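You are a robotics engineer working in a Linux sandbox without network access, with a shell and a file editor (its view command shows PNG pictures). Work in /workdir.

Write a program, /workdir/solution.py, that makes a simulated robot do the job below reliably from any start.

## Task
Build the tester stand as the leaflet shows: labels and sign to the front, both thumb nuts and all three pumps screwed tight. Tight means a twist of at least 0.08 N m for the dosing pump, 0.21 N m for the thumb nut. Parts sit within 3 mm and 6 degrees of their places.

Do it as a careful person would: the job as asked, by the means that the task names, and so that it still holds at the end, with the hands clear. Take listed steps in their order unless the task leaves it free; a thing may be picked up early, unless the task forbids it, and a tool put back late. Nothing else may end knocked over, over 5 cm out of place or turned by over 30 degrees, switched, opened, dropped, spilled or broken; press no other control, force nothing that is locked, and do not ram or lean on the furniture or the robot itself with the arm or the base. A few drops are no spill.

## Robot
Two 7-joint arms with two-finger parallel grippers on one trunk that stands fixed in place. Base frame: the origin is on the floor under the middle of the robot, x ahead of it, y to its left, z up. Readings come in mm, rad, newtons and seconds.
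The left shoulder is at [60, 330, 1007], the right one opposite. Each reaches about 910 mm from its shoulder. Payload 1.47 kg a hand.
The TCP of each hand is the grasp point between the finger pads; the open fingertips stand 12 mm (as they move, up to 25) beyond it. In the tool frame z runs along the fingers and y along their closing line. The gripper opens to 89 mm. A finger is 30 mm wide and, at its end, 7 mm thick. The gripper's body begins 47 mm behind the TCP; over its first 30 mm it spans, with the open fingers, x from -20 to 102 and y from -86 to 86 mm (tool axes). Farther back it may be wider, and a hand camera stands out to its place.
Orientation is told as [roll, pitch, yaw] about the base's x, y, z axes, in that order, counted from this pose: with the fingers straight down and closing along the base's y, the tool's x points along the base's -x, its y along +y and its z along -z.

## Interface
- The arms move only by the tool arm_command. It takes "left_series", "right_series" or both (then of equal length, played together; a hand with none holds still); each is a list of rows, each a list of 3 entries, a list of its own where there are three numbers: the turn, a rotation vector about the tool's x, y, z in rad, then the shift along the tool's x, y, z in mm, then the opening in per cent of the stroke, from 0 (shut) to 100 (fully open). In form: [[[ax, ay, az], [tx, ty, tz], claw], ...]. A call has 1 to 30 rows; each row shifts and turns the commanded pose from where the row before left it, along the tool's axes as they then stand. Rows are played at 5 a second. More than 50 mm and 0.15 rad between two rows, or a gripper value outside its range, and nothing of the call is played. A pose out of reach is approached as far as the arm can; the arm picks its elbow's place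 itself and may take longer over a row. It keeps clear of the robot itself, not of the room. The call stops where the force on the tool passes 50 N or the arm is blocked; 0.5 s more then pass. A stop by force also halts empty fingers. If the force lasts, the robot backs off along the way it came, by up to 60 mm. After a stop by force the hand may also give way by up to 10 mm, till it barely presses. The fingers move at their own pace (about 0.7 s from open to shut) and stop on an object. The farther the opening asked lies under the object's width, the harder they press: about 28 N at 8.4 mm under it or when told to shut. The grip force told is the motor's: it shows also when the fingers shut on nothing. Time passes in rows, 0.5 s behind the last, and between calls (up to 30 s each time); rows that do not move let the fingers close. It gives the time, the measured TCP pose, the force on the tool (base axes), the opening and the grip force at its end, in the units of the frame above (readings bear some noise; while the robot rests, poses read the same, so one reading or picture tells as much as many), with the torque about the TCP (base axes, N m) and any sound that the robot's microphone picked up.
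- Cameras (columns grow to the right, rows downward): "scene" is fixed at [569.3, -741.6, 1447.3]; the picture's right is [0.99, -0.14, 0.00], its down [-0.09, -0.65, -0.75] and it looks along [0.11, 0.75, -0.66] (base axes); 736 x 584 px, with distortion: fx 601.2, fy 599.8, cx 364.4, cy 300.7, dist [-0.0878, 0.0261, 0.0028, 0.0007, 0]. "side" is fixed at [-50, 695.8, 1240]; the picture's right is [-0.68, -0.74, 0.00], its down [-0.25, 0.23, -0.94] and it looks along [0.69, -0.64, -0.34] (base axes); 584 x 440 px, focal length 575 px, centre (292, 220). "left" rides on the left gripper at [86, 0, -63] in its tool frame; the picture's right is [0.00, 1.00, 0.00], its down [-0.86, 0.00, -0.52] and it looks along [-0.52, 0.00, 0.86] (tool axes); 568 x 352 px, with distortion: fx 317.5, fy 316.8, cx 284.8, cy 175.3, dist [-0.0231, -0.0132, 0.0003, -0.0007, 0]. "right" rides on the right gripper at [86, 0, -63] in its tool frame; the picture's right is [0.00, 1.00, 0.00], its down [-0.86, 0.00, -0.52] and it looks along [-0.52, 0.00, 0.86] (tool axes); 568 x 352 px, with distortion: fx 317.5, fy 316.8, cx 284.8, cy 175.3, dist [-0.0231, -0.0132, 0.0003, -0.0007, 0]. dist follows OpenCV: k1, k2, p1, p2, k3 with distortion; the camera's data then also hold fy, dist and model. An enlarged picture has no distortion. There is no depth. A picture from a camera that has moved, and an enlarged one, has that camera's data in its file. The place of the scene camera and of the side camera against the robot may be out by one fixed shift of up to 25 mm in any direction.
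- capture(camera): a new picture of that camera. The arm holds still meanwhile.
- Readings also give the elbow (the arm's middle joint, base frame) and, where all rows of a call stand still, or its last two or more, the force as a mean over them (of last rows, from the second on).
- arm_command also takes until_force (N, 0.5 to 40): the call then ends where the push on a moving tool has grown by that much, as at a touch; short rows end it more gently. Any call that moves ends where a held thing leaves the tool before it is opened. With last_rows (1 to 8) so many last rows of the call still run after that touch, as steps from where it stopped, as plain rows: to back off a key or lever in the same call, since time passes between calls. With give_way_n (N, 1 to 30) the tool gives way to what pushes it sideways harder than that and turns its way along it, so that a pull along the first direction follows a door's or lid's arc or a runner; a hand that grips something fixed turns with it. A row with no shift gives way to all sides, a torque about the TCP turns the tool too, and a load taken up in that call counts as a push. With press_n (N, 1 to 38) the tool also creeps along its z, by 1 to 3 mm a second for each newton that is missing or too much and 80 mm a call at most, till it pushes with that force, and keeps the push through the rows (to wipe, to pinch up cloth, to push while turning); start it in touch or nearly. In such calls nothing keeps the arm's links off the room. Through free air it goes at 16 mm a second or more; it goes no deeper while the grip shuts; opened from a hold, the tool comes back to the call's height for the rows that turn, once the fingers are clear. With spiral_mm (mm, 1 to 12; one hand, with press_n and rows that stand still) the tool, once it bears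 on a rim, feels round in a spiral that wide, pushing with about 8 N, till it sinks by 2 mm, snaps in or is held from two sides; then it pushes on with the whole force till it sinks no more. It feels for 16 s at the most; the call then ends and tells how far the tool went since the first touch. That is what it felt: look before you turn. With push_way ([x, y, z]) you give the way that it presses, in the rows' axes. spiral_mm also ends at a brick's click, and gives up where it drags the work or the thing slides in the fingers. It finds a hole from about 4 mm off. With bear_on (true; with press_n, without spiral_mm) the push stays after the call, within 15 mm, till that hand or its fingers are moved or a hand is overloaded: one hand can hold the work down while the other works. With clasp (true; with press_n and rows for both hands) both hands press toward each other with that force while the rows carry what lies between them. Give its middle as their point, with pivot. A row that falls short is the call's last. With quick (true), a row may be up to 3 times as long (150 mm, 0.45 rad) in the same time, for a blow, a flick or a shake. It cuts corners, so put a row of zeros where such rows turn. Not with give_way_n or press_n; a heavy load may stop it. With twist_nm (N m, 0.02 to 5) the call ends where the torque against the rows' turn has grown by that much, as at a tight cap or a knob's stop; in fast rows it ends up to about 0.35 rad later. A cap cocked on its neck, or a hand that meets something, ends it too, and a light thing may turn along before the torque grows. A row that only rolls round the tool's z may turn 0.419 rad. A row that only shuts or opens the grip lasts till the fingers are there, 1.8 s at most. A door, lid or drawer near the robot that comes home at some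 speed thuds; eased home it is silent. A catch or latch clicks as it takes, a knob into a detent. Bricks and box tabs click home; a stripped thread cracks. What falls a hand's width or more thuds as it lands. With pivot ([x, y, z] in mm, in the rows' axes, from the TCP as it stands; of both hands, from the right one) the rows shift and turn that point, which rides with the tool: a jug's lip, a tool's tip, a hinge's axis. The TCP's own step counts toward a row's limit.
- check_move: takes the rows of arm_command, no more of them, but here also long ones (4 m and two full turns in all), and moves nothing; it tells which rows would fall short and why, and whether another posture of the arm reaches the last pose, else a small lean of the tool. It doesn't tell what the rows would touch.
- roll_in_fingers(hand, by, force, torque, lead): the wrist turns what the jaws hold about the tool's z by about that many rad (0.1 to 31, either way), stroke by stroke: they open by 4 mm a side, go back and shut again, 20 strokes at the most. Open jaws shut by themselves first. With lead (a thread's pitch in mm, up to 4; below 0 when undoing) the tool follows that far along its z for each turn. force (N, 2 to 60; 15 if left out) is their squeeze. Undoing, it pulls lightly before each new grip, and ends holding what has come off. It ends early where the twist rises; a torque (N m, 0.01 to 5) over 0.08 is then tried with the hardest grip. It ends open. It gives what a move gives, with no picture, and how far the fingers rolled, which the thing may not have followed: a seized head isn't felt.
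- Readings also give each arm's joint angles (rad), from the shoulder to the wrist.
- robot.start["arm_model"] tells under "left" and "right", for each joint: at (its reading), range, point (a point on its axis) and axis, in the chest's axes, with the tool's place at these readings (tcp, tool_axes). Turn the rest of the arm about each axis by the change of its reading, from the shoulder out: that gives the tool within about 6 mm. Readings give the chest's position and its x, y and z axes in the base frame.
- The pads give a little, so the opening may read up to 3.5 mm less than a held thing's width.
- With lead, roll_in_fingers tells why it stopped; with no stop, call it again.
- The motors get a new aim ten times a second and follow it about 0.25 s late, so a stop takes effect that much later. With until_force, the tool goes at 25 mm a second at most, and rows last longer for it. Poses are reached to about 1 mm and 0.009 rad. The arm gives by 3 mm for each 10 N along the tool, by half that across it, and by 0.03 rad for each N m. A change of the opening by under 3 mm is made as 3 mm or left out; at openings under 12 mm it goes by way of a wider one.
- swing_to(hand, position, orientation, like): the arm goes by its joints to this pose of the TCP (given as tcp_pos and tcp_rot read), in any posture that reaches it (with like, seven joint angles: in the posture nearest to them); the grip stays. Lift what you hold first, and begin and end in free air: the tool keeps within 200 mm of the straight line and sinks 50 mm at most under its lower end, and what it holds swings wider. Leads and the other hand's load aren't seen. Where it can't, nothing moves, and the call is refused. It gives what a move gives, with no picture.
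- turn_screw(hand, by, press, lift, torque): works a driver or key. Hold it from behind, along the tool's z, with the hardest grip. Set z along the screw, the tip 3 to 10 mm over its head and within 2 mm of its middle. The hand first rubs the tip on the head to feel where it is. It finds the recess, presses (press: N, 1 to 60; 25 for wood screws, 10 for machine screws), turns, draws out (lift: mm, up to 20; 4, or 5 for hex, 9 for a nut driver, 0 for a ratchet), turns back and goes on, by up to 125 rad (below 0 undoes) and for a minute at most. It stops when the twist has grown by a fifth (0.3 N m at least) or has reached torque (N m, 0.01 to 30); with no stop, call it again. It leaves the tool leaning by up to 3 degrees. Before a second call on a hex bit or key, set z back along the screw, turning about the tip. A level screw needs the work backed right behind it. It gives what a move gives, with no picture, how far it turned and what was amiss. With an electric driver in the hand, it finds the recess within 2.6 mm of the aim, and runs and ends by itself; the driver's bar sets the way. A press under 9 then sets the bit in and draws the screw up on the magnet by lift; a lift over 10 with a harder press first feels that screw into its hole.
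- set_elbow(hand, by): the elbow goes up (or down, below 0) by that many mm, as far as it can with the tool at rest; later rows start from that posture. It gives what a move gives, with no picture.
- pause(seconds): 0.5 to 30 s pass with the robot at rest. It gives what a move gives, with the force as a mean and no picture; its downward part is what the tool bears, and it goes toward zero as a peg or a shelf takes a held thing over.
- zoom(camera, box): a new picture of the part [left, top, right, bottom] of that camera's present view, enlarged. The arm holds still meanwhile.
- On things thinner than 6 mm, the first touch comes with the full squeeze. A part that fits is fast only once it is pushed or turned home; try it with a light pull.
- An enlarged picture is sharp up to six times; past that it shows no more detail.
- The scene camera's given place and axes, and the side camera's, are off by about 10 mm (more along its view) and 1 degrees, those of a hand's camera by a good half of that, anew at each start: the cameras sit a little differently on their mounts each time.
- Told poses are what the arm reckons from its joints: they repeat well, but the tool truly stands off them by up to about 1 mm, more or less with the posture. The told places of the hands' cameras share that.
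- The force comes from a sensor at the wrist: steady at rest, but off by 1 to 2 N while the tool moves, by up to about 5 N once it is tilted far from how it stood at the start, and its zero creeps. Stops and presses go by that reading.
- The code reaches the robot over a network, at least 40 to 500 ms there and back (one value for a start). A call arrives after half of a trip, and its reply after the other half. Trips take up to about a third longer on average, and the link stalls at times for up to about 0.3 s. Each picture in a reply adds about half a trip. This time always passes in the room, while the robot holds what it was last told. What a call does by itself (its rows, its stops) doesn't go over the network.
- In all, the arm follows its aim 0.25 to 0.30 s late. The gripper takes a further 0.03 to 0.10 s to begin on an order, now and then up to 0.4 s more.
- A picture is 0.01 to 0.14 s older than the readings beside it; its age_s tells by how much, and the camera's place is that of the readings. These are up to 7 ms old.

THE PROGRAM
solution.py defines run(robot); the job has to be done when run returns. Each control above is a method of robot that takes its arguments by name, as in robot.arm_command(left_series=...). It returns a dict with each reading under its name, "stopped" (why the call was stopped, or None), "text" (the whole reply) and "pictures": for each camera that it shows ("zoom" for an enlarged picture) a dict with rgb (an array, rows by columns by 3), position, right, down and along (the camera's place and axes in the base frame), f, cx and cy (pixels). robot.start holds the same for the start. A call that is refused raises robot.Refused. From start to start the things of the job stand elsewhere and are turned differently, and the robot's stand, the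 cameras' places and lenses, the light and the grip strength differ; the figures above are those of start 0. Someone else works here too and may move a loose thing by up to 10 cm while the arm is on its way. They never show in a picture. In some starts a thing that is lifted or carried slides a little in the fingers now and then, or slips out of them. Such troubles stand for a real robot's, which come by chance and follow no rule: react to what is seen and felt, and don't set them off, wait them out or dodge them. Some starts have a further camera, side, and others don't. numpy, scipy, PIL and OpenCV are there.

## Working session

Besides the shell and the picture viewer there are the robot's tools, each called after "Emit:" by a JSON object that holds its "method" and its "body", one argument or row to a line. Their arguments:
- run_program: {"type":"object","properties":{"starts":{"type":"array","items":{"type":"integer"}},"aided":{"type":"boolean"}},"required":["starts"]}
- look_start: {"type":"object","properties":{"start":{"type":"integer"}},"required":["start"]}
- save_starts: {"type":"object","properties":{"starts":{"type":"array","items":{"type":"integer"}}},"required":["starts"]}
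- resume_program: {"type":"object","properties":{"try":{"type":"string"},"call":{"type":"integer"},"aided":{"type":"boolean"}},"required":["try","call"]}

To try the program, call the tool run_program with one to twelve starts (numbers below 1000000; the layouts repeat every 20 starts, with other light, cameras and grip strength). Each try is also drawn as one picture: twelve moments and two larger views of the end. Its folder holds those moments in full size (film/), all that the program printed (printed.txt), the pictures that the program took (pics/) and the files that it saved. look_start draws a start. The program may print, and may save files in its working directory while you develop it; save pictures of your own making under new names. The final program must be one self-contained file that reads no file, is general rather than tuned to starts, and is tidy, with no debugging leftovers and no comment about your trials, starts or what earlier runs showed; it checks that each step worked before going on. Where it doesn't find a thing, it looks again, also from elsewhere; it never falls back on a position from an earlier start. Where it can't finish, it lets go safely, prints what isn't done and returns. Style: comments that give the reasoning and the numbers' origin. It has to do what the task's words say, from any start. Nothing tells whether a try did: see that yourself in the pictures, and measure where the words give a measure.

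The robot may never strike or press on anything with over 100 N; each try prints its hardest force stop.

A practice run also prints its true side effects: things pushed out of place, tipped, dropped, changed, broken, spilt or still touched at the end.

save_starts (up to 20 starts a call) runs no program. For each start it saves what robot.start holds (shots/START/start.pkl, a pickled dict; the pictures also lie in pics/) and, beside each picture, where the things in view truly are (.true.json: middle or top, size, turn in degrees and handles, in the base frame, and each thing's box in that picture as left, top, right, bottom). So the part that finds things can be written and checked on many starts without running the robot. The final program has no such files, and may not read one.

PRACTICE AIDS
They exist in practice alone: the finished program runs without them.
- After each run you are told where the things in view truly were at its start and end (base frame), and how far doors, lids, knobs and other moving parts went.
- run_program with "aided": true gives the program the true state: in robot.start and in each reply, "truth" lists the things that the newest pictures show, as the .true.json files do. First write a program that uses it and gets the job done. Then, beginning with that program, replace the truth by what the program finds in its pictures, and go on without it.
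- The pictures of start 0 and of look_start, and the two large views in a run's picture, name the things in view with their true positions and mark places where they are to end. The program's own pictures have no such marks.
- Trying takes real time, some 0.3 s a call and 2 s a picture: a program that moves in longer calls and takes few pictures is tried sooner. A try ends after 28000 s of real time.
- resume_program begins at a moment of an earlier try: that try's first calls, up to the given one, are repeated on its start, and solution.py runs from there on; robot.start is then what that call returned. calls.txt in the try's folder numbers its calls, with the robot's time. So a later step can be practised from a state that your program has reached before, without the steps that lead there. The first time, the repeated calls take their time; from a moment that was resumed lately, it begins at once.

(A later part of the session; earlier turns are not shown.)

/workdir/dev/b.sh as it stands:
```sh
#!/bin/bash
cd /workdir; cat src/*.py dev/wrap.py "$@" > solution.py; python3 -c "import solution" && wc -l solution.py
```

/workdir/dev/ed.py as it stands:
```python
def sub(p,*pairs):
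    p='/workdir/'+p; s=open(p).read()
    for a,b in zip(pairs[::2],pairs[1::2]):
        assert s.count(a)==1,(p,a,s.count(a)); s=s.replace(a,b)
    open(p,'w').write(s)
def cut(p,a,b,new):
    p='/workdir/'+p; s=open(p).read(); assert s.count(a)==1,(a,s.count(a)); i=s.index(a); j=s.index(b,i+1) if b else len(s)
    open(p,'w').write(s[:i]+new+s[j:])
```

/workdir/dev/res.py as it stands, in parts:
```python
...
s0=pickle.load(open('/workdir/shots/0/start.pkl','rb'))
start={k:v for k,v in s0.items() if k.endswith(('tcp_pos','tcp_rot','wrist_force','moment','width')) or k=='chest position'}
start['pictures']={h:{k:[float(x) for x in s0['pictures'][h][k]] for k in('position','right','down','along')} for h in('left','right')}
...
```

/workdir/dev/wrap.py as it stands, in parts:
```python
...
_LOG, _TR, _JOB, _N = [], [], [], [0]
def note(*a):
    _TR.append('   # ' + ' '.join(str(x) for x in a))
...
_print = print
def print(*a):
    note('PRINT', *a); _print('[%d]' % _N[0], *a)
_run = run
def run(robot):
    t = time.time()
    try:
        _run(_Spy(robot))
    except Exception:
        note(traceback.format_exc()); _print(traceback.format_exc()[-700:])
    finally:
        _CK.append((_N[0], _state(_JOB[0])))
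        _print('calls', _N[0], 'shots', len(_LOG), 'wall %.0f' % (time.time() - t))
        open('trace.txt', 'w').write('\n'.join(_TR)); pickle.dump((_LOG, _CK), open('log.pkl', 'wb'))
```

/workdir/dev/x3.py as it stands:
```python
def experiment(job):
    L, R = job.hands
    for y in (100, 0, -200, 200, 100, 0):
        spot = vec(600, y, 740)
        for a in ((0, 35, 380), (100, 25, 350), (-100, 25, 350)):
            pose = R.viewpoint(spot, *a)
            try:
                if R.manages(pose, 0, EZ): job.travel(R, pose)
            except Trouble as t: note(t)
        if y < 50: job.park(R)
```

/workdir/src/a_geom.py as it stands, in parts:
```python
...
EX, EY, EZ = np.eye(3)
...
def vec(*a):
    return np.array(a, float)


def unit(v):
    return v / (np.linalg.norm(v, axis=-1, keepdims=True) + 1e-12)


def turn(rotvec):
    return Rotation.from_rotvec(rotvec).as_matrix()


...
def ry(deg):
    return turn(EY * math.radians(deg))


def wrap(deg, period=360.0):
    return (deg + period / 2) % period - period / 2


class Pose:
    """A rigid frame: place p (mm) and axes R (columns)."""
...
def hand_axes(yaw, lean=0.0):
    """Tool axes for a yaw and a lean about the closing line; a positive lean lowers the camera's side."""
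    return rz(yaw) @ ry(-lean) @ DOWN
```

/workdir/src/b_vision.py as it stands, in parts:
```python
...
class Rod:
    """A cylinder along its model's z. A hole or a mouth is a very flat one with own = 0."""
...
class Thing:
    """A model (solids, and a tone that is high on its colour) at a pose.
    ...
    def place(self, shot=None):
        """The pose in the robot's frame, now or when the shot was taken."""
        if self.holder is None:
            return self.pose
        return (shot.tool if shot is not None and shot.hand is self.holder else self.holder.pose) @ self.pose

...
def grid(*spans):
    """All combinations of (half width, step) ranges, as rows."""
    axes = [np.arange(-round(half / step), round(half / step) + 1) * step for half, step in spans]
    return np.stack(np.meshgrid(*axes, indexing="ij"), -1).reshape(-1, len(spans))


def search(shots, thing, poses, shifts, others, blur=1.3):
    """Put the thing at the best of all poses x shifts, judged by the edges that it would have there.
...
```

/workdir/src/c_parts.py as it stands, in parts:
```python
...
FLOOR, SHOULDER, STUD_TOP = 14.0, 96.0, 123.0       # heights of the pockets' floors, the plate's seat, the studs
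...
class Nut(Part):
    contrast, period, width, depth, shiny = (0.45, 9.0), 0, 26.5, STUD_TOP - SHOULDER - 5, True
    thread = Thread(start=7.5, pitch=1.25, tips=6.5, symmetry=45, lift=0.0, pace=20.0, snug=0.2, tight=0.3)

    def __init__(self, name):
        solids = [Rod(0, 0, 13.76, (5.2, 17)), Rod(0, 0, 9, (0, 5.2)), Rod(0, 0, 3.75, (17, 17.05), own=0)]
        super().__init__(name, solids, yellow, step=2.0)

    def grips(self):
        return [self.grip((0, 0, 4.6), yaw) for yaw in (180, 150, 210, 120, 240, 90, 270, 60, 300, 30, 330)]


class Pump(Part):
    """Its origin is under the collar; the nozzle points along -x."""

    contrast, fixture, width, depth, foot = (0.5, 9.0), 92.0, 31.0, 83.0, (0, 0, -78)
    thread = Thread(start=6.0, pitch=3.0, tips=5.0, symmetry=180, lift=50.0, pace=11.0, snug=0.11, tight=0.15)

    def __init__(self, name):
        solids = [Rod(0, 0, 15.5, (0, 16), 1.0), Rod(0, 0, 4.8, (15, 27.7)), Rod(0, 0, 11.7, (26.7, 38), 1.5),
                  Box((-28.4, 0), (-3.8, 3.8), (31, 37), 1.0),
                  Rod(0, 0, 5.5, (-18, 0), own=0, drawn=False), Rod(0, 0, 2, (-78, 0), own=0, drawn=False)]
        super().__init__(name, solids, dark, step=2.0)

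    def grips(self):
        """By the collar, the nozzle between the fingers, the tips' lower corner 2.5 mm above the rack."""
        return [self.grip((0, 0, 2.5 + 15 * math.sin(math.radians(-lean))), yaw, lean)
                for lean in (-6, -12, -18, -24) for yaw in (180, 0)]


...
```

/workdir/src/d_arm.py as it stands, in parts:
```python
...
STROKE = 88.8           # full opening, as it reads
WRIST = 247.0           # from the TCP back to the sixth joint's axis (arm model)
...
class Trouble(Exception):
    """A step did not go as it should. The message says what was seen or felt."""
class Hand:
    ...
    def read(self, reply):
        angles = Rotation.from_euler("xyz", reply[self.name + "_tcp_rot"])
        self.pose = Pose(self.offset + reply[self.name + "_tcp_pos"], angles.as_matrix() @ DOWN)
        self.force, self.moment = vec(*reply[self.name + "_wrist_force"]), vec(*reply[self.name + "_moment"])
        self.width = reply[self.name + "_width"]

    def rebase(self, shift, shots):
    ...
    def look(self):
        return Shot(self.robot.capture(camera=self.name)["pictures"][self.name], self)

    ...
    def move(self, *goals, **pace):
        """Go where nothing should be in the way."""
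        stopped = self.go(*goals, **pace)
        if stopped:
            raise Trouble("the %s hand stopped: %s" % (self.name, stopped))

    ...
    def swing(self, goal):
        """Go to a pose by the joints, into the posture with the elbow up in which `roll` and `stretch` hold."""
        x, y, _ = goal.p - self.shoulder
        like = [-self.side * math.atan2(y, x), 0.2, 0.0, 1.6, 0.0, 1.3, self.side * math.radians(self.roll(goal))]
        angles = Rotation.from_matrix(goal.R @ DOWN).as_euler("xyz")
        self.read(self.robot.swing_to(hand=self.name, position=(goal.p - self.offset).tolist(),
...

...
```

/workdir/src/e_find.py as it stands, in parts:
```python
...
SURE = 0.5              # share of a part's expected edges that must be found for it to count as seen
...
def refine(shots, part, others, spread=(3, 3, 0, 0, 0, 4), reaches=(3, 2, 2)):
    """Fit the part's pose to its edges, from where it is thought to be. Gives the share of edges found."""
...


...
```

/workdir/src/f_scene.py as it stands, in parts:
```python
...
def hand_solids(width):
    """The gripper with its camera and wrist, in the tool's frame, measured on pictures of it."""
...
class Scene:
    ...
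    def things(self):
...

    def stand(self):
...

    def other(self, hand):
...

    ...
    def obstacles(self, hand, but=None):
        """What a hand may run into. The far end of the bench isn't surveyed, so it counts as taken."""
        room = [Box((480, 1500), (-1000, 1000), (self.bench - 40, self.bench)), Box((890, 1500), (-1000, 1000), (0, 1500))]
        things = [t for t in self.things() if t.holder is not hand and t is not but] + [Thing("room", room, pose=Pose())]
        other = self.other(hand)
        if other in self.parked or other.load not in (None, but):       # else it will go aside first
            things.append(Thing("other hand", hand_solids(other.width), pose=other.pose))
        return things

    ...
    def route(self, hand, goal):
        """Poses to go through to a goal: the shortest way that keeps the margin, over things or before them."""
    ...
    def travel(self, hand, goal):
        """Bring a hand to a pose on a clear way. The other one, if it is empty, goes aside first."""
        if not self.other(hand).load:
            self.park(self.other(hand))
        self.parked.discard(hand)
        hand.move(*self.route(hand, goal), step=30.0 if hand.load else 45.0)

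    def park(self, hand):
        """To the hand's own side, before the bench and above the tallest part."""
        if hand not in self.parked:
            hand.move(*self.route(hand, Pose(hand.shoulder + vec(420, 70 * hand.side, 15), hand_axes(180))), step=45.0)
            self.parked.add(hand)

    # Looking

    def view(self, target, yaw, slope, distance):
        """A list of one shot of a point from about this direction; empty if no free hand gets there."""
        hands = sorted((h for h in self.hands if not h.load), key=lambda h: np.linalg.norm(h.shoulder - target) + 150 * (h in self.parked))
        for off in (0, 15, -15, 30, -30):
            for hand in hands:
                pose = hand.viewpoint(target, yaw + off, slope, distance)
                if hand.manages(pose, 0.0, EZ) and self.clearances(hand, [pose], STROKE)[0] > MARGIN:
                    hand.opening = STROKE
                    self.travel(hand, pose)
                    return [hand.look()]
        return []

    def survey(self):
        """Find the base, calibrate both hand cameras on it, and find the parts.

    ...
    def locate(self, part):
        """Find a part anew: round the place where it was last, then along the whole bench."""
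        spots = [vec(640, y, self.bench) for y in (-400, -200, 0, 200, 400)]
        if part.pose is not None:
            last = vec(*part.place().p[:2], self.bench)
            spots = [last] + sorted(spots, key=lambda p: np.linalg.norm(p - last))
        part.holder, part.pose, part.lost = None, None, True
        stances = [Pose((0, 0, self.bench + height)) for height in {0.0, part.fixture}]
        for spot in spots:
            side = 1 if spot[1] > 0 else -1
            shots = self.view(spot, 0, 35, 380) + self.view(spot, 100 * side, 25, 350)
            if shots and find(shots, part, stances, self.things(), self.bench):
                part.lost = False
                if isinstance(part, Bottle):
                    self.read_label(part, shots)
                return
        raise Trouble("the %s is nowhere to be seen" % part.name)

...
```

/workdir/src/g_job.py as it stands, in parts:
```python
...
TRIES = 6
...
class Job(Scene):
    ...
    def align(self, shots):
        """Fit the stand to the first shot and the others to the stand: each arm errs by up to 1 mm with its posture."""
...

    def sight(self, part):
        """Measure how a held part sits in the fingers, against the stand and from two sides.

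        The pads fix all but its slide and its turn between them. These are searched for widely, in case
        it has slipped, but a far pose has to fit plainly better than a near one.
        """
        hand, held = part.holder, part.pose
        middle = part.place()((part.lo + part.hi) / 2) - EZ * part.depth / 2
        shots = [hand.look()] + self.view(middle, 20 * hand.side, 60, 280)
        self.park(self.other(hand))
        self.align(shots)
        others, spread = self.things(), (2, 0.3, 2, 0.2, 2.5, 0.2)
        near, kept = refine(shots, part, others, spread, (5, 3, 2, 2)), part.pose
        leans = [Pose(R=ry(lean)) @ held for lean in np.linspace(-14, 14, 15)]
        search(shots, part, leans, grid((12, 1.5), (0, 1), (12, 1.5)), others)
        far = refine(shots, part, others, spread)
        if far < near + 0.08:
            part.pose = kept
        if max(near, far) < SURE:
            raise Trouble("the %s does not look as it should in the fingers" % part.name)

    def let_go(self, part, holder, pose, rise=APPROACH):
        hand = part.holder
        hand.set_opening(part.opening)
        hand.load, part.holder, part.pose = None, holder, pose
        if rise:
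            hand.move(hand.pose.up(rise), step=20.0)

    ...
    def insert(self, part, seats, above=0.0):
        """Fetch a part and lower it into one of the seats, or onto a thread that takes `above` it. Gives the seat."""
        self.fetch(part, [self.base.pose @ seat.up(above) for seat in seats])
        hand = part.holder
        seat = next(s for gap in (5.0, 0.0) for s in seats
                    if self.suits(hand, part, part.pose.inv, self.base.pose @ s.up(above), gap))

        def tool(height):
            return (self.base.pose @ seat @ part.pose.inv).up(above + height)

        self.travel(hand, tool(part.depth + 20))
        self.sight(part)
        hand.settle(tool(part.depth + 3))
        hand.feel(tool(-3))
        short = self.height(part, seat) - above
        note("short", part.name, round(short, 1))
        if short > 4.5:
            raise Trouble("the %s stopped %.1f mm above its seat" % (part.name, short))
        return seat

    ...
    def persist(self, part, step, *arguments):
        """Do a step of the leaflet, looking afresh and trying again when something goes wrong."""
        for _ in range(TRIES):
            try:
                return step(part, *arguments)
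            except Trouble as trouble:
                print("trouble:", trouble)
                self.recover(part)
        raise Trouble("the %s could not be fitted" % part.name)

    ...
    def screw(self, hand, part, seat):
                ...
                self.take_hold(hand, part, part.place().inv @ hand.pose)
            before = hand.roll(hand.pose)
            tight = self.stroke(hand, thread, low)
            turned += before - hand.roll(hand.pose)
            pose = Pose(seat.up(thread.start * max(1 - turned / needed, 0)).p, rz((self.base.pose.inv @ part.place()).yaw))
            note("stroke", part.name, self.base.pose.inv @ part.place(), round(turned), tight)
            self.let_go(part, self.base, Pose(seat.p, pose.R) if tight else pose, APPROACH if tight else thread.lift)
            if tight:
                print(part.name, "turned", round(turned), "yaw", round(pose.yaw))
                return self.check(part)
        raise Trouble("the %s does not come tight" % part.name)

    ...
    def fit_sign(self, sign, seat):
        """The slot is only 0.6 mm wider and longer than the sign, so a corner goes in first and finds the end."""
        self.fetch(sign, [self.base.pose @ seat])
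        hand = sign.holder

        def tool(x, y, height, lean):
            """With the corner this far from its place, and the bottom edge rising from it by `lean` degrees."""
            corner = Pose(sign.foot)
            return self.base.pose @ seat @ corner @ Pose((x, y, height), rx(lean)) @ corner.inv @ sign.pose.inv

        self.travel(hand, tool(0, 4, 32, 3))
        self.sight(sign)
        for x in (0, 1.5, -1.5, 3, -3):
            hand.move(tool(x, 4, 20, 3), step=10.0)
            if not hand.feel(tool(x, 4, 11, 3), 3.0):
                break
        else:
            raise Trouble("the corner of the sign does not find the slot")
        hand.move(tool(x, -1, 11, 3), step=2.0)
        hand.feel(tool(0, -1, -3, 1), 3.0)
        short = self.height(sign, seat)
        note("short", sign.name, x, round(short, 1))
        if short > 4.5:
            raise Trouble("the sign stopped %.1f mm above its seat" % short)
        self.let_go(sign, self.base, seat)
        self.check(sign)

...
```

```bash
cd /workdir && cat > /tmp/e.py <<'E'
exec(open('dev/ed.py').read())
sub('src/d_arm.py',
'''        self.width = reply[self.name + "_width"]
''','''        self.width, self.joints = reply[self.name + "_width"], reply[self.name + "_joint angles"]
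        self.elbow = self.offset + reply[self.name + "_elbow"]
''')
sub('src/f_scene.py',
'''            things.append(Thing("other hand", hand_solids(other.width), pose=other.pose))
''','''            forearm = other.pose(-WRIST * EZ) - other.elbow
            axes = turn(unit(np.cross(EZ, forearm)) * math.acos(unit(forearm)[2]))
            things += [Thing("other hand", hand_solids(other.width), pose=other.pose),
                       Thing("other arm", [Rod(0, 0, 75, (0, np.linalg.norm(forearm) + 50))], pose=Pose(other.elbow, axes))]
''',
'''            self.park(self.other(hand))
        self.parked.discard(hand)
''','''            self.park(self.other(hand))
        if not hand.load and max(abs(hand.joints[0]), abs(hand.joints[2])) > 1.9:
            self.park(hand)
        self.parked.discard(hand)
''',
'''        """To the hand's own side, before the bench and above the tallest part."""
        if hand not in self.parked:
            hand.move(*self.route(hand, Pose(hand.shoulder + vec(420, 70 * hand.side, 15), hand_axes(180))), step=45.0)
            self.parked.add(hand)
''','''        """To the hand's own side, before the bench and above the tallest part.

        The first and third joint wind up against each other when the upper arm passes the vertical,
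        till one is at its end. Here there is room to unwind them.
        """
        if hand not in self.parked:
            rest = Pose(hand.shoulder + vec(420, 70 * hand.side, 15), hand_axes(180))
            hand.move(*self.route(hand, rest), step=45.0)
            if abs(hand.joints[2]) > 1.0:
                hand.swing(rest)
            self.parked.add(hand)
''',
'''                    hand.opening = STROKE
                    self.travel(hand, pose)
                    return [hand.look()]
''','''                    hand.opening = STROKE
                    try:
                        self.travel(hand, pose)
                    except Trouble:
                        continue
                    return [hand.look()]
''')
cut('src/g_job.py','    def sight(self, part):','    def let_go(','''    def sight(self, part, closely):
        """Measure how a held part sits in the fingers, against the stand.

        The pads fix all but its slide and its turn between them. Its own hand's picture tells little of
        depth, so in doubt the other hand looks too, and the part is searched for in case it has slid far.
        """
        hand, held, others = part.holder, part.pose, self.things()
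        shots, spread = [hand.look()], (2, 0.2, 1.5, 0, part.sway, 0)
        self.align(shots)
        if not closely and refine(shots, part, others, spread, (8, 4, 2, 2)) > 0.75:
            return
        part.pose = held
        shots += self.view(part.place()((part.lo + part.hi) / 2) - EZ * part.depth / 2, 20 * hand.side, 60, 290)
        self.park(self.other(hand))
        self.align(shots)
        spread = (2, 0.3, 2, 0.2, max(part.sway, 1.0), 0.2)
        near, kept = refine(shots, part, others, spread, (5, 3, 2, 2)), part.pose
        leans = [Pose(R=ry(lean)) @ held for lean in np.linspace(-14, 14, 15)]
        search(shots, part, leans, grid((12, 1.5), (0, 1), (12, 1.5)), others)
        far = refine(shots, part, others, spread)
        if far < near + 0.08:
            part.pose = kept
        if max(near, far) < SURE:
            raise Trouble("the %s does not look as it should in the fingers" % part.name)

''')
sub('src/g_job.py','        self.sight(part)\n','        self.sight(part, closely=part.tries > 0)\n','self.sight(sign)','self.sight(sign, closely=True)',
'        for _ in range(TRIES):\n','        for part.tries in range(TRIES):\n')
sub('src/c_parts.py','''    lost = False  ''','''    sway = 2.5              # degrees that it may turn in the fingers; one picture can't tell for a small round part
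    tries = 0               # failed tries to fit it
    lost = False  ''',
'''    contrast, period, width, depth, shiny = (0.45, 9.0), 0, 26.5, STUD_TOP - SHOULDER - 5, True
''','''    contrast, period, width, depth, sway, shiny = (0.45, 9.0), 0, 26.5, STUD_TOP - SHOULDER - 5, 0.0, True
''',
'''    contrast, fixture, width, depth, foot = (0.5, 9.0), 92.0, 31.0, 83.0, (0, 0, -78)
''','''    contrast, fixture, width, depth, sway, foot = (0.5, 9.0), 92.0, 31.0, 83.0, 0.0, (0, 0, -78)
''')
sub('dev/res.py',"'moment','width'))","'moment','width','elbow','angles'))")
sub('dev/wrap.py',"""    except Exception:
        note(traceback.format_exc()); _print(traceback.format_exc()[-700:])""","""    except Trouble as t:
        note(traceback.format_exc()); _print('GAVE UP', t)
    except Exception:
        note(traceback.format_exc()); _print(traceback.format_exc()[-500:])""",
"    note('PRINT', *a); _print('[%d]' % _N[0], *a)","    note('PRINT', *a); _print('[%d]' % _N[0], ' '.join(map(str, a))[:110])")
sub('src/g_job.py','''                print(part.name, "turned", round(turned), "yaw", round(pose.yaw))
''','''                note("TIGHT", part.name, "turned", round(turned), "yaw", round(pose.yaw))
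''')
E
python3 /tmp/e.py; dev/b.sh
```

```text
1667 solution.py
```

Emit:
{"method": "run_program", "body": {
  "starts": [44,42,45,46]
}}

```text
start 44: the program ran to its end; ended at 956 s after 461 calls; force stops 0; side effects: none; picture: runs/032_start44/film.png
truly, at the start (base frame, mm): tester bottle middle [574.0, 296.0, 792.0], turned -74.0 degrees; tester bottle middle [609.0, 414.0, 792.0], turned -105.0 degrees; tester bottle middle [559.0, 200.0, 792.0], turned -104.0 degrees; locking plate middle [685.0, 330.0, 758.0], turned -90.0 degrees; drip tray middle [651.0, -296.0, 749.0], turned -89.0 degrees; tester sign middle [770.0, 290.0, 841.0], turned -90.0 degrees; dosing pump middle [748.0, -230.0, 812.0], turned -90.0 degrees; dosing pump middle [748.0, -300.0, 812.0], turned -90.0 degrees; dosing pump middle [748.0, -370.0, 812.0], turned -90.0 degrees; thumb nut middle [549.0, -212.0, 748.0], turned -61.0 degrees; thumb nut middle [577.0, -282.0, 748.0], turned -76.0 degrees; tester stand base middle [700.0, 0.0, 801.0], turned -90.0 degrees
truly, at the end (base frame, mm): tester bottle middle [710.0, 72.0, 806.0], turned -92.0 degrees; tester bottle middle [710.0, 0.0, 806.0], turned -92.0 degrees; tester bottle middle [710.0, -72.0, 806.0], turned -92.0 degrees; locking plate middle [710.0, -1.0, 839.0], turned -90.0 degrees; drip tray middle [659.0, 1.0, 763.0], turned -90.0 degrees; tester sign middle [752.0, 0.0, 849.0], turned -90.0 degrees; dosing pump middle [703.0, 72.0, 827.0], turned -92.0 degrees; dosing pump middle [703.0, 0.0, 827.0], turned -91.0 degrees; dosing pump middle [703.0, -72.0, 827.0], turned -91.0 degrees; thumb nut middle [710.0, 126.0, 850.0], turned -95.0 degrees; thumb nut middle [710.0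, -126.0, 850.0], turned -97.0 degrees
calls 461 shots 55 wall 1002

start 42: the program crashed; ended at 603 s after 295 calls; force stops 0; side effects: ts pump2 is still touched; picture: runs/032_start42/film.png
truly, at the start (base frame, mm): tester bottle middle [580.0, 296.0, 792.0], turned -68.0 degrees; tester bottle middle [542.0, 411.0, 792.0], turned -118.0 degrees; tester bottle middle [553.0, 110.0, 792.0], turned -99.0 degrees; locking plate middle [685.0, 330.0, 758.0], turned -90.0 degrees; drip tray middle [615.0, -262.0, 749.0], turned -104.0 degrees; tester sign middle [770.0, 290.0, 841.0], turned -90.0 degrees; dosing pump middle [748.0, -230.0, 812.0], turned -90.0 degrees; dosing pump middle [748.0, -300.0, 812.0], turned -90.0 degrees; dosing pump middle [748.0, -370.0, 812.0], turned -90.0 degrees; thumb nut middle [542.0, -121.0, 748.0], turned -97.0 degrees; thumb nut middle [535.0, -291.0, 748.0], turned -105.0 degrees
truly, at the end (base frame, mm): tester bottle middle [711.0, 71.0, 806.0], turned -90.0 degrees; tester bottle middle [710.0, -1.0, 806.0], turned -90.0 degrees; tester bottle middle [710.0, -72.0, 806.0], turned -90.0 degrees; locking plate middle [710.0, -1.0, 839.0], turned -90.0 degrees; drip tray middle [659.0, 0.0, 763.0], turned -90.0 degrees; tester sign middle [772.0, 290.0, 841.0], turned -90.0 degrees; dosing pump middle [748.0, -230.0, 812.0], turned -90.0 degrees; dosing pump middle [748.0, -300.0, 812.0], turned -90.0 degrees; dosing pump middle [701.0, -73.0, 1028.0], turned -91.0 degrees; thumb nut middle [710.0, 126.0, 850.0], turned -126.0 degrees; thumb nut middle [710.0, -126.0, 850.0], turned -122.0 degrees; tester stand base middle [700.0, 0.0, 801.0], turned -90.0 degrees; leaflet middle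 [1045.0, 23.0, 873.0], turned -100.0 degrees
[70] trouble: the orange bottle stopped 18.3 mm above its seat
[279] trouble: the stand is not where it was
[282] trouble: the stand is not where it was
[285] trouble: the stand is not where it was
[288] trouble: the stand is not where it was
[291] trouble: the stand is not where it was
[294] trouble: the stand is not where it was
GAVE UP the dosing pump could not be fitted
Traceback (most recent call last):
  File "solution.py", line 1666, in run
    _print('calls', _N[0], 'shots', len(_LOG), 'wall %.0f' % (time.time() - t))
                                                                            ^
UnboundLocalError: cannot access local variable 't' where it is not associated with a value

start 45: the program ran to its end; ended at 1041 s after 491 calls; force stops 0; side effects: none; picture: runs/032_start45/film.png
truly, at the start (base frame, mm): tester bottle middle [570.0, 307.0, 792.0], turned -83.0 degrees; tester bottle middle [571.0, 402.0, 792.0], turned -112.0 degrees; tester bottle middle [555.0, 98.0, 792.0], turned -59.0 degrees; locking plate middle [685.0, 330.0, 758.0], turned -90.0 degrees; drip tray middle [676.0, -271.0, 749.0], turned -96.0 degrees; tester sign middle [770.0, 290.0, 841.0], turned -90.0 degrees; dosing pump middle [748.0, -230.0, 812.0], turned -90.0 degrees; dosing pump middle [748.0, -300.0, 812.0], turned -90.0 degrees; dosing pump middle [748.0, -370.0, 812.0], turned -90.0 degrees; thumb nut middle [541.0, -252.0, 748.0], turned -67.0 degrees; thumb nut middle [594.0, -183.0, 748.0], turned -85.0 degrees
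truly, at the end (base frame, mm): tester bottle middle [710.0, 71.0, 806.0], turned -91.0 degrees; tester bottle middle [710.0, -1.0, 806.0], turned -91.0 degrees; tester bottle middle [710.0, -73.0, 806.0], turned 89.0 degrees; locking plate middle [710.0, -2.0, 839.0], turned -90.0 degrees; drip tray middle [659.0, -1.0, 763.0], turned -90.0 degrees; tester sign middle [752.0, -1.0, 849.0], turned -90.0 degrees; dosing pump middle [703.0, 71.0, 827.0], turned -90.0 degrees; dosing pump middle [703.0, 0.0, 827.0], turned -91.0 degrees; dosing pump middle [703.0, -72.0, 827.0], turned -92.0 degrees; thumb nut middle [710.0, -127.0, 850.0], turned -98.0 degrees; thumb nut middle [710.0, 125.0, 850.0], turned -112.0 degrees
[178] trouble: the thumb nut is not where it was
[204] trouble: the fingers shut to 13.9 mm on the thumb nut
[227] trouble: the thumb nut stopped 13.5 mm above its seat
[413] trouble: the dosing pump stopped 4.9 mm above its seat
calls 491 shots 63 wall 1087

start 46: the program ran to its end; ended at 997 s after 471 calls; force stops 0; side effects: none; picture: runs/032_start46/film.png
truly, at the start (base frame, mm): tester bottle middle [546.0, 298.0, 792.0], turned -83.0 degrees; tester bottle middle [557.0, 398.0, 792.0], turned -137.0 degrees; tester bottle middle [614.0, 252.0, 792.0], turned -84.0 degrees; locking plate middle [685.0, 330.0, 758.0], turned -90.0 degrees; drip tray middle [639.0, -278.0, 749.0], turned -70.0 degrees; tester sign middle [770.0, 290.0, 841.0], turned -90.0 degrees; dosing pump middle [748.0, -230.0, 812.0], turned -90.0 degrees; dosing pump middle [748.0, -300.0, 812.0], turned -90.0 degrees; dosing pump middle [748.0, -370.0, 812.0], turned -90.0 degrees; thumb nut middle [555.0, -186.0, 748.0], turned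 -60.0 degrees; thumb nut middle [533.0, -315.0, 748.0], turned -65.0 degrees
truly, at the end (base frame, mm): tester bottle middle [709.0, 72.0, 806.0], turned -91.0 degrees; tester bottle middle [710.0, 0.0, 806.0], turned -91.0 degrees; tester bottle middle [710.0, -72.0, 806.0], turned -91.0 degrees; locking plate middle [710.0, 1.0, 839.0], turned -90.0 degrees; drip tray middle [659.0, 1.0, 763.0], turned -90.0 degrees; tester sign middle [752.0, 1.0, 849.0], turned -90.0 degrees; dosing pump middle [703.0, 72.0, 827.0], turned -90.0 degrees; dosing pump middle [703.0, 3.0, 827.0], turned -112.0 degrees; dosing pump middle [704.0, -70.0, 827.0], turned -107.0 degrees; thumb nut middle [709.0, 126.0, 850.0], turned -72.0 degrees; thumb nut middle [710.0, -126.0, 850.0], turned -97.0 degrees
[63] trouble: the orange bottle stopped 18.2 mm above its seat
[70] trouble: the orange bottle stopped 17.6 mm above its seat
[154] trouble: the thumb nut stopped 13.4 mm above its seat
calls 471 shots 57 wall 1054
```

```bash
cd /workdir && sed -i 's/except Trouble as t:/except Trouble as tr:/; s/_print(.GAVE UP., t)/_print("GAVE UP", tr)/' dev/wrap.py; for s in 44 42 45 46; do echo == $s; grep -E "# (check|short|TIGHT|face_label)" runs/032_start$s/trace.txt | cut -c6-110; done
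```

```text
== 44
face_label ('yellow bottle', (574.1, 297.1, 739.7; yaw 17.8, tilt 0.0)) True cpu 0.0 
face_label ('green bottle', (608.7, 414.2, 739.7; yaw -14.1, tilt 0.0)) False cpu 0.0 
face_label ('green bottle', (609.8, 414.1, 739.7; yaw -14.1, tilt 0.0)) False cpu 0.0 
face_label ('green bottle', (609.0, 415.2, 739.7; yaw -15.3, tilt 0.0)) False cpu 0.0 
face_label ('green bottle', (608.7, 413.5, 739.7; yaw -14.5, tilt 0.0)) False cpu 0.0 
face_label ('green bottle', (611.1, 413.8, 739.7; yaw -11.0, tilt 0.0)) True cpu 0.1 
face_label ('orange bottle', (559.2, 200.2, 739.7; yaw -13.0, tilt 0.0)) True cpu 0.0 
short drip tray -0.6
check drip tray 0.98 [1.47 0.67 0.29] [0.27 0.05 0.49]
short orange bottle -0.5
check orange bottle 0.93 [0.21 0.09 0.55] [-0.16 -0.37  0.39]
short green bottle -0.8
check green bottle 0.95 [0.36 0.26 0.1 ] [ 0.15  0.16 -0.21]
short yellow bottle 0.3
check yellow bottle 0.88 [ 0.27 -0.38  0.02] [-0.1  -0.3  -0.36]
short locking plate 1.0
check locking plate 0.95 [ 0.55 -0.37  0.66] [ 0.06  0.   -0.2 ]
short thumb nut -0.5
TIGHT thumb nut turned 2192 yaw -33
check thumb nut 0.98 [0.17 0.26 0.02] [ 0.07  0.05 -0.  ]
short thumb nut 0.7
TIGHT thumb nut turned 2188 yaw -29
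check thumb nut 0.92 [ 0.49 -0.07  0.85] [-0.18 -0.18 -0.  ]
short dosing pump -0.6
check dosing pump 0.97 [ 0.01 -0.06 -0.58] [ 0.03 -0.04  0.  ]
TIGHT dosing pump turned 726 yaw -6
check dosing pump 0.82 [ 0.    0.02 -0.74] [-0.08 -0.03  0.01]
short dosing pump -0.7
check dosing pump 0.84 [ 0.01 -0.34 -0.57] [0.06 0.   0.  ]
TIGHT dosing pump turned 716 yaw 4
check dosing pump 0.72 [-0.34 -0.07 -0.48] [ 0.12 -0.01 -0.  ]
short dosing pump 0.1
check dosing pump 1.0 [ 0.17  0.17 -0.47] [-0.01  0.    0.  ]
TIGHT dosing pump turned 725 yaw -5
check dosing pump 0.73 [ 0.18 -0.19 -0.79] [0.57 0.04 0.  ]
short sign 0 -0.3
check sign 0.69 [-3.85  2.01 -0.35] [ 0.76 -1.08 -1.23]
== 42
== 45
face_label ('yellow bottle', (570.9, 307.3, 740.0; yaw 5.6, tilt 0.0)) True cpu 0.0 
face_label ('green bottle', (571.6, 400.4, 740.0; yaw -36.1, tilt 0.0)) False cpu 0.0 
face_label ('green bottle', (572.2, 401.8, 740.0; yaw -21.4, tilt 0.0)) True cpu 0.0 
face_label ('orange bottle', (555.0, 98.7, 740.0; yaw -148.5, tilt 0.0)) True cpu 0.0 
short drip tray 0.1
check drip tray 0.89 [ 0.3  -0.73  0.21] [ 0.35  0.   -0.93]
short orange bottle 0.1
check orange bottle 0.62 [-0.37  0.16  0.38] [-0.08 -0.07 -0.11]
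short green bottle -0.5
check green bottle 0.95 [ 0.88 -0.65 -0.5 ] [-0.11  0.25 -0.23]
short yellow bottle -0.4
check yellow bottle 0.91 [1.72 0.31 0.09] [0.23 0.34 1.02]
short locking plate 0.4
check locking plate 0.93 [ 0.66 -0.48  0.3 ] [ 0.07 -0.04 -0.07]
short thumb nut 0.1
TIGHT thumb nut turned 2194 yaw -34
check thumb nut 0.94 [0.   0.65 0.05] [ 0.12  0.09 -0.  ]
short thumb nut 13.5
short thumb nut 1.0
TIGHT thumb nut turned 2209 yaw -49
check thumb nut 0.88 [ 0.44  0.38 -0.1 ] [-0.03  0.02  0.  ]
short dosing pump 0.2
check dosing pump 1.0 [ 0.67  0.91 -0.82] [0.08 0.03 0.01]
TIGHT dosing pump turned 724 yaw -4
check dosing pump 0.89 [ 0.13  0.42 -0.75] [0.13 0.01 0.  ]
short dosing pump -0.3
check dosing pump 0.89 [ 0.52  0.47 -0.63] [-0.14  0.04 -0.  ]
TIGHT dosing pump turned 715 yaw 5
check dosing pump 0.83 [ 0.12  0.09 -0.67] [-0.26  0.04  0.01]
short dosing pump 4.9
short dosing pump -0.7
check dosing pump 1.0 [ 0.55  0.1  -0.5 ] [0.22 0.03 0.01]
TIGHT dosing pump turned 721 yaw -1
check dosing pump 0.81 [ 0.34 -0.22 -0.86] [0.24 0.05 0.01]
short sign 0 -0.9
check sign 0.96 [-3.36 -0.07 -1.88] [ 0.18 -1.28  0.44]
== 46
face_label ('yellow bottle', (545.4, 298.2, 739.4; yaw 6.0, tilt 0.0)) True cpu 0.0 
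face_label ('green bottle', (557.1, 399.4, 739.4; yaw -47.0, tilt 0.0)) False cpu 0.0 
face_label ('green bottle', (557.0, 398.6, 739.4; yaw -48.0, tilt 0.0)) False cpu 0.0 
face_label ('green bottle', (558.7, 397.3, 739.4; yaw -46.9, tilt 0.0)) True cpu 0.0 
face_label ('orange bottle', (612.5, 252.6, 739.4; yaw 7.7, tilt 0.0)) True cpu 0.0 
short drip tray -0.2
check drip tray 0.84 [-0.22  1.03  0.15] [-0.16  0.05  1.09]
short orange bottle 18.2
short orange bottle 17.6
short orange bottle 0.7
check orange bottle 0.89 [ 0.61 -0.19  1.59] [-0.01  0.66  0.19]
short green bottle -1.2
check green bottle 0.96 [ 0.75 -0.48 -0.06] [ 0.11  0.15 -0.12]
short yellow bottle -0.9
check yellow bottle 0.81 [-0.67  0.56  2.27] [0.41 0.42 1.4 ]
short locking plate 1.1
check locking plate 0.98 [1.13 0.69 0.28] [0.21 0.11 0.47]
short thumb nut 13.4
short thumb nut 0.9
TIGHT thumb nut turned 2191 yaw -31
check thumb nut 0.94 [0.09 0.37 0.05] [0.07 0.05 0.  ]
short thumb nut 0.4
TIGHT thumb nut turned 2164 yaw -6
check thumb nut 0.92 [ 0.48 -0.01  0.2 ] [-0.03  0.03 -0.  ]
short dosing pump -0.1
check dosing pump 0.96 [ 0.33  0.17 -0.52] [-0.26 -0.02  0.  ]
TIGHT dosing pump turned 741 yaw -21
check dosing pump 0.81 [-0.09  0.08 -0.78] [-0.03 -0.03  2.81]
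short dosing pump 4.2
check dosing pump 0.96 [1.05 1.62 3.41] [-3.76  0.04 -0.  ]
TIGHT dosing pump turned 734 yaw -14
check dosing pump 0.81 [-0.33 -0.25 -0.51] [-0.2  -0.04 -6.13]
short dosing pump -0.2
check dosing pump 0.99 [ 0.03  0.24 -0.31] [ 0.14 -0.05 -0.01]
TIGHT dosing pump turned 724 yaw -4
check dosing pump 0.85 [ 0.05 -0.36 -0.6 ] [0.1  0.01 0.01]
short sign 0 -0.4
check sign 0.89 [-3.57  0.08 -1.7 ] [ 0.04 -1.19 -0.21]grep: runs/032_start42/trace.txt: No such file or directory
```

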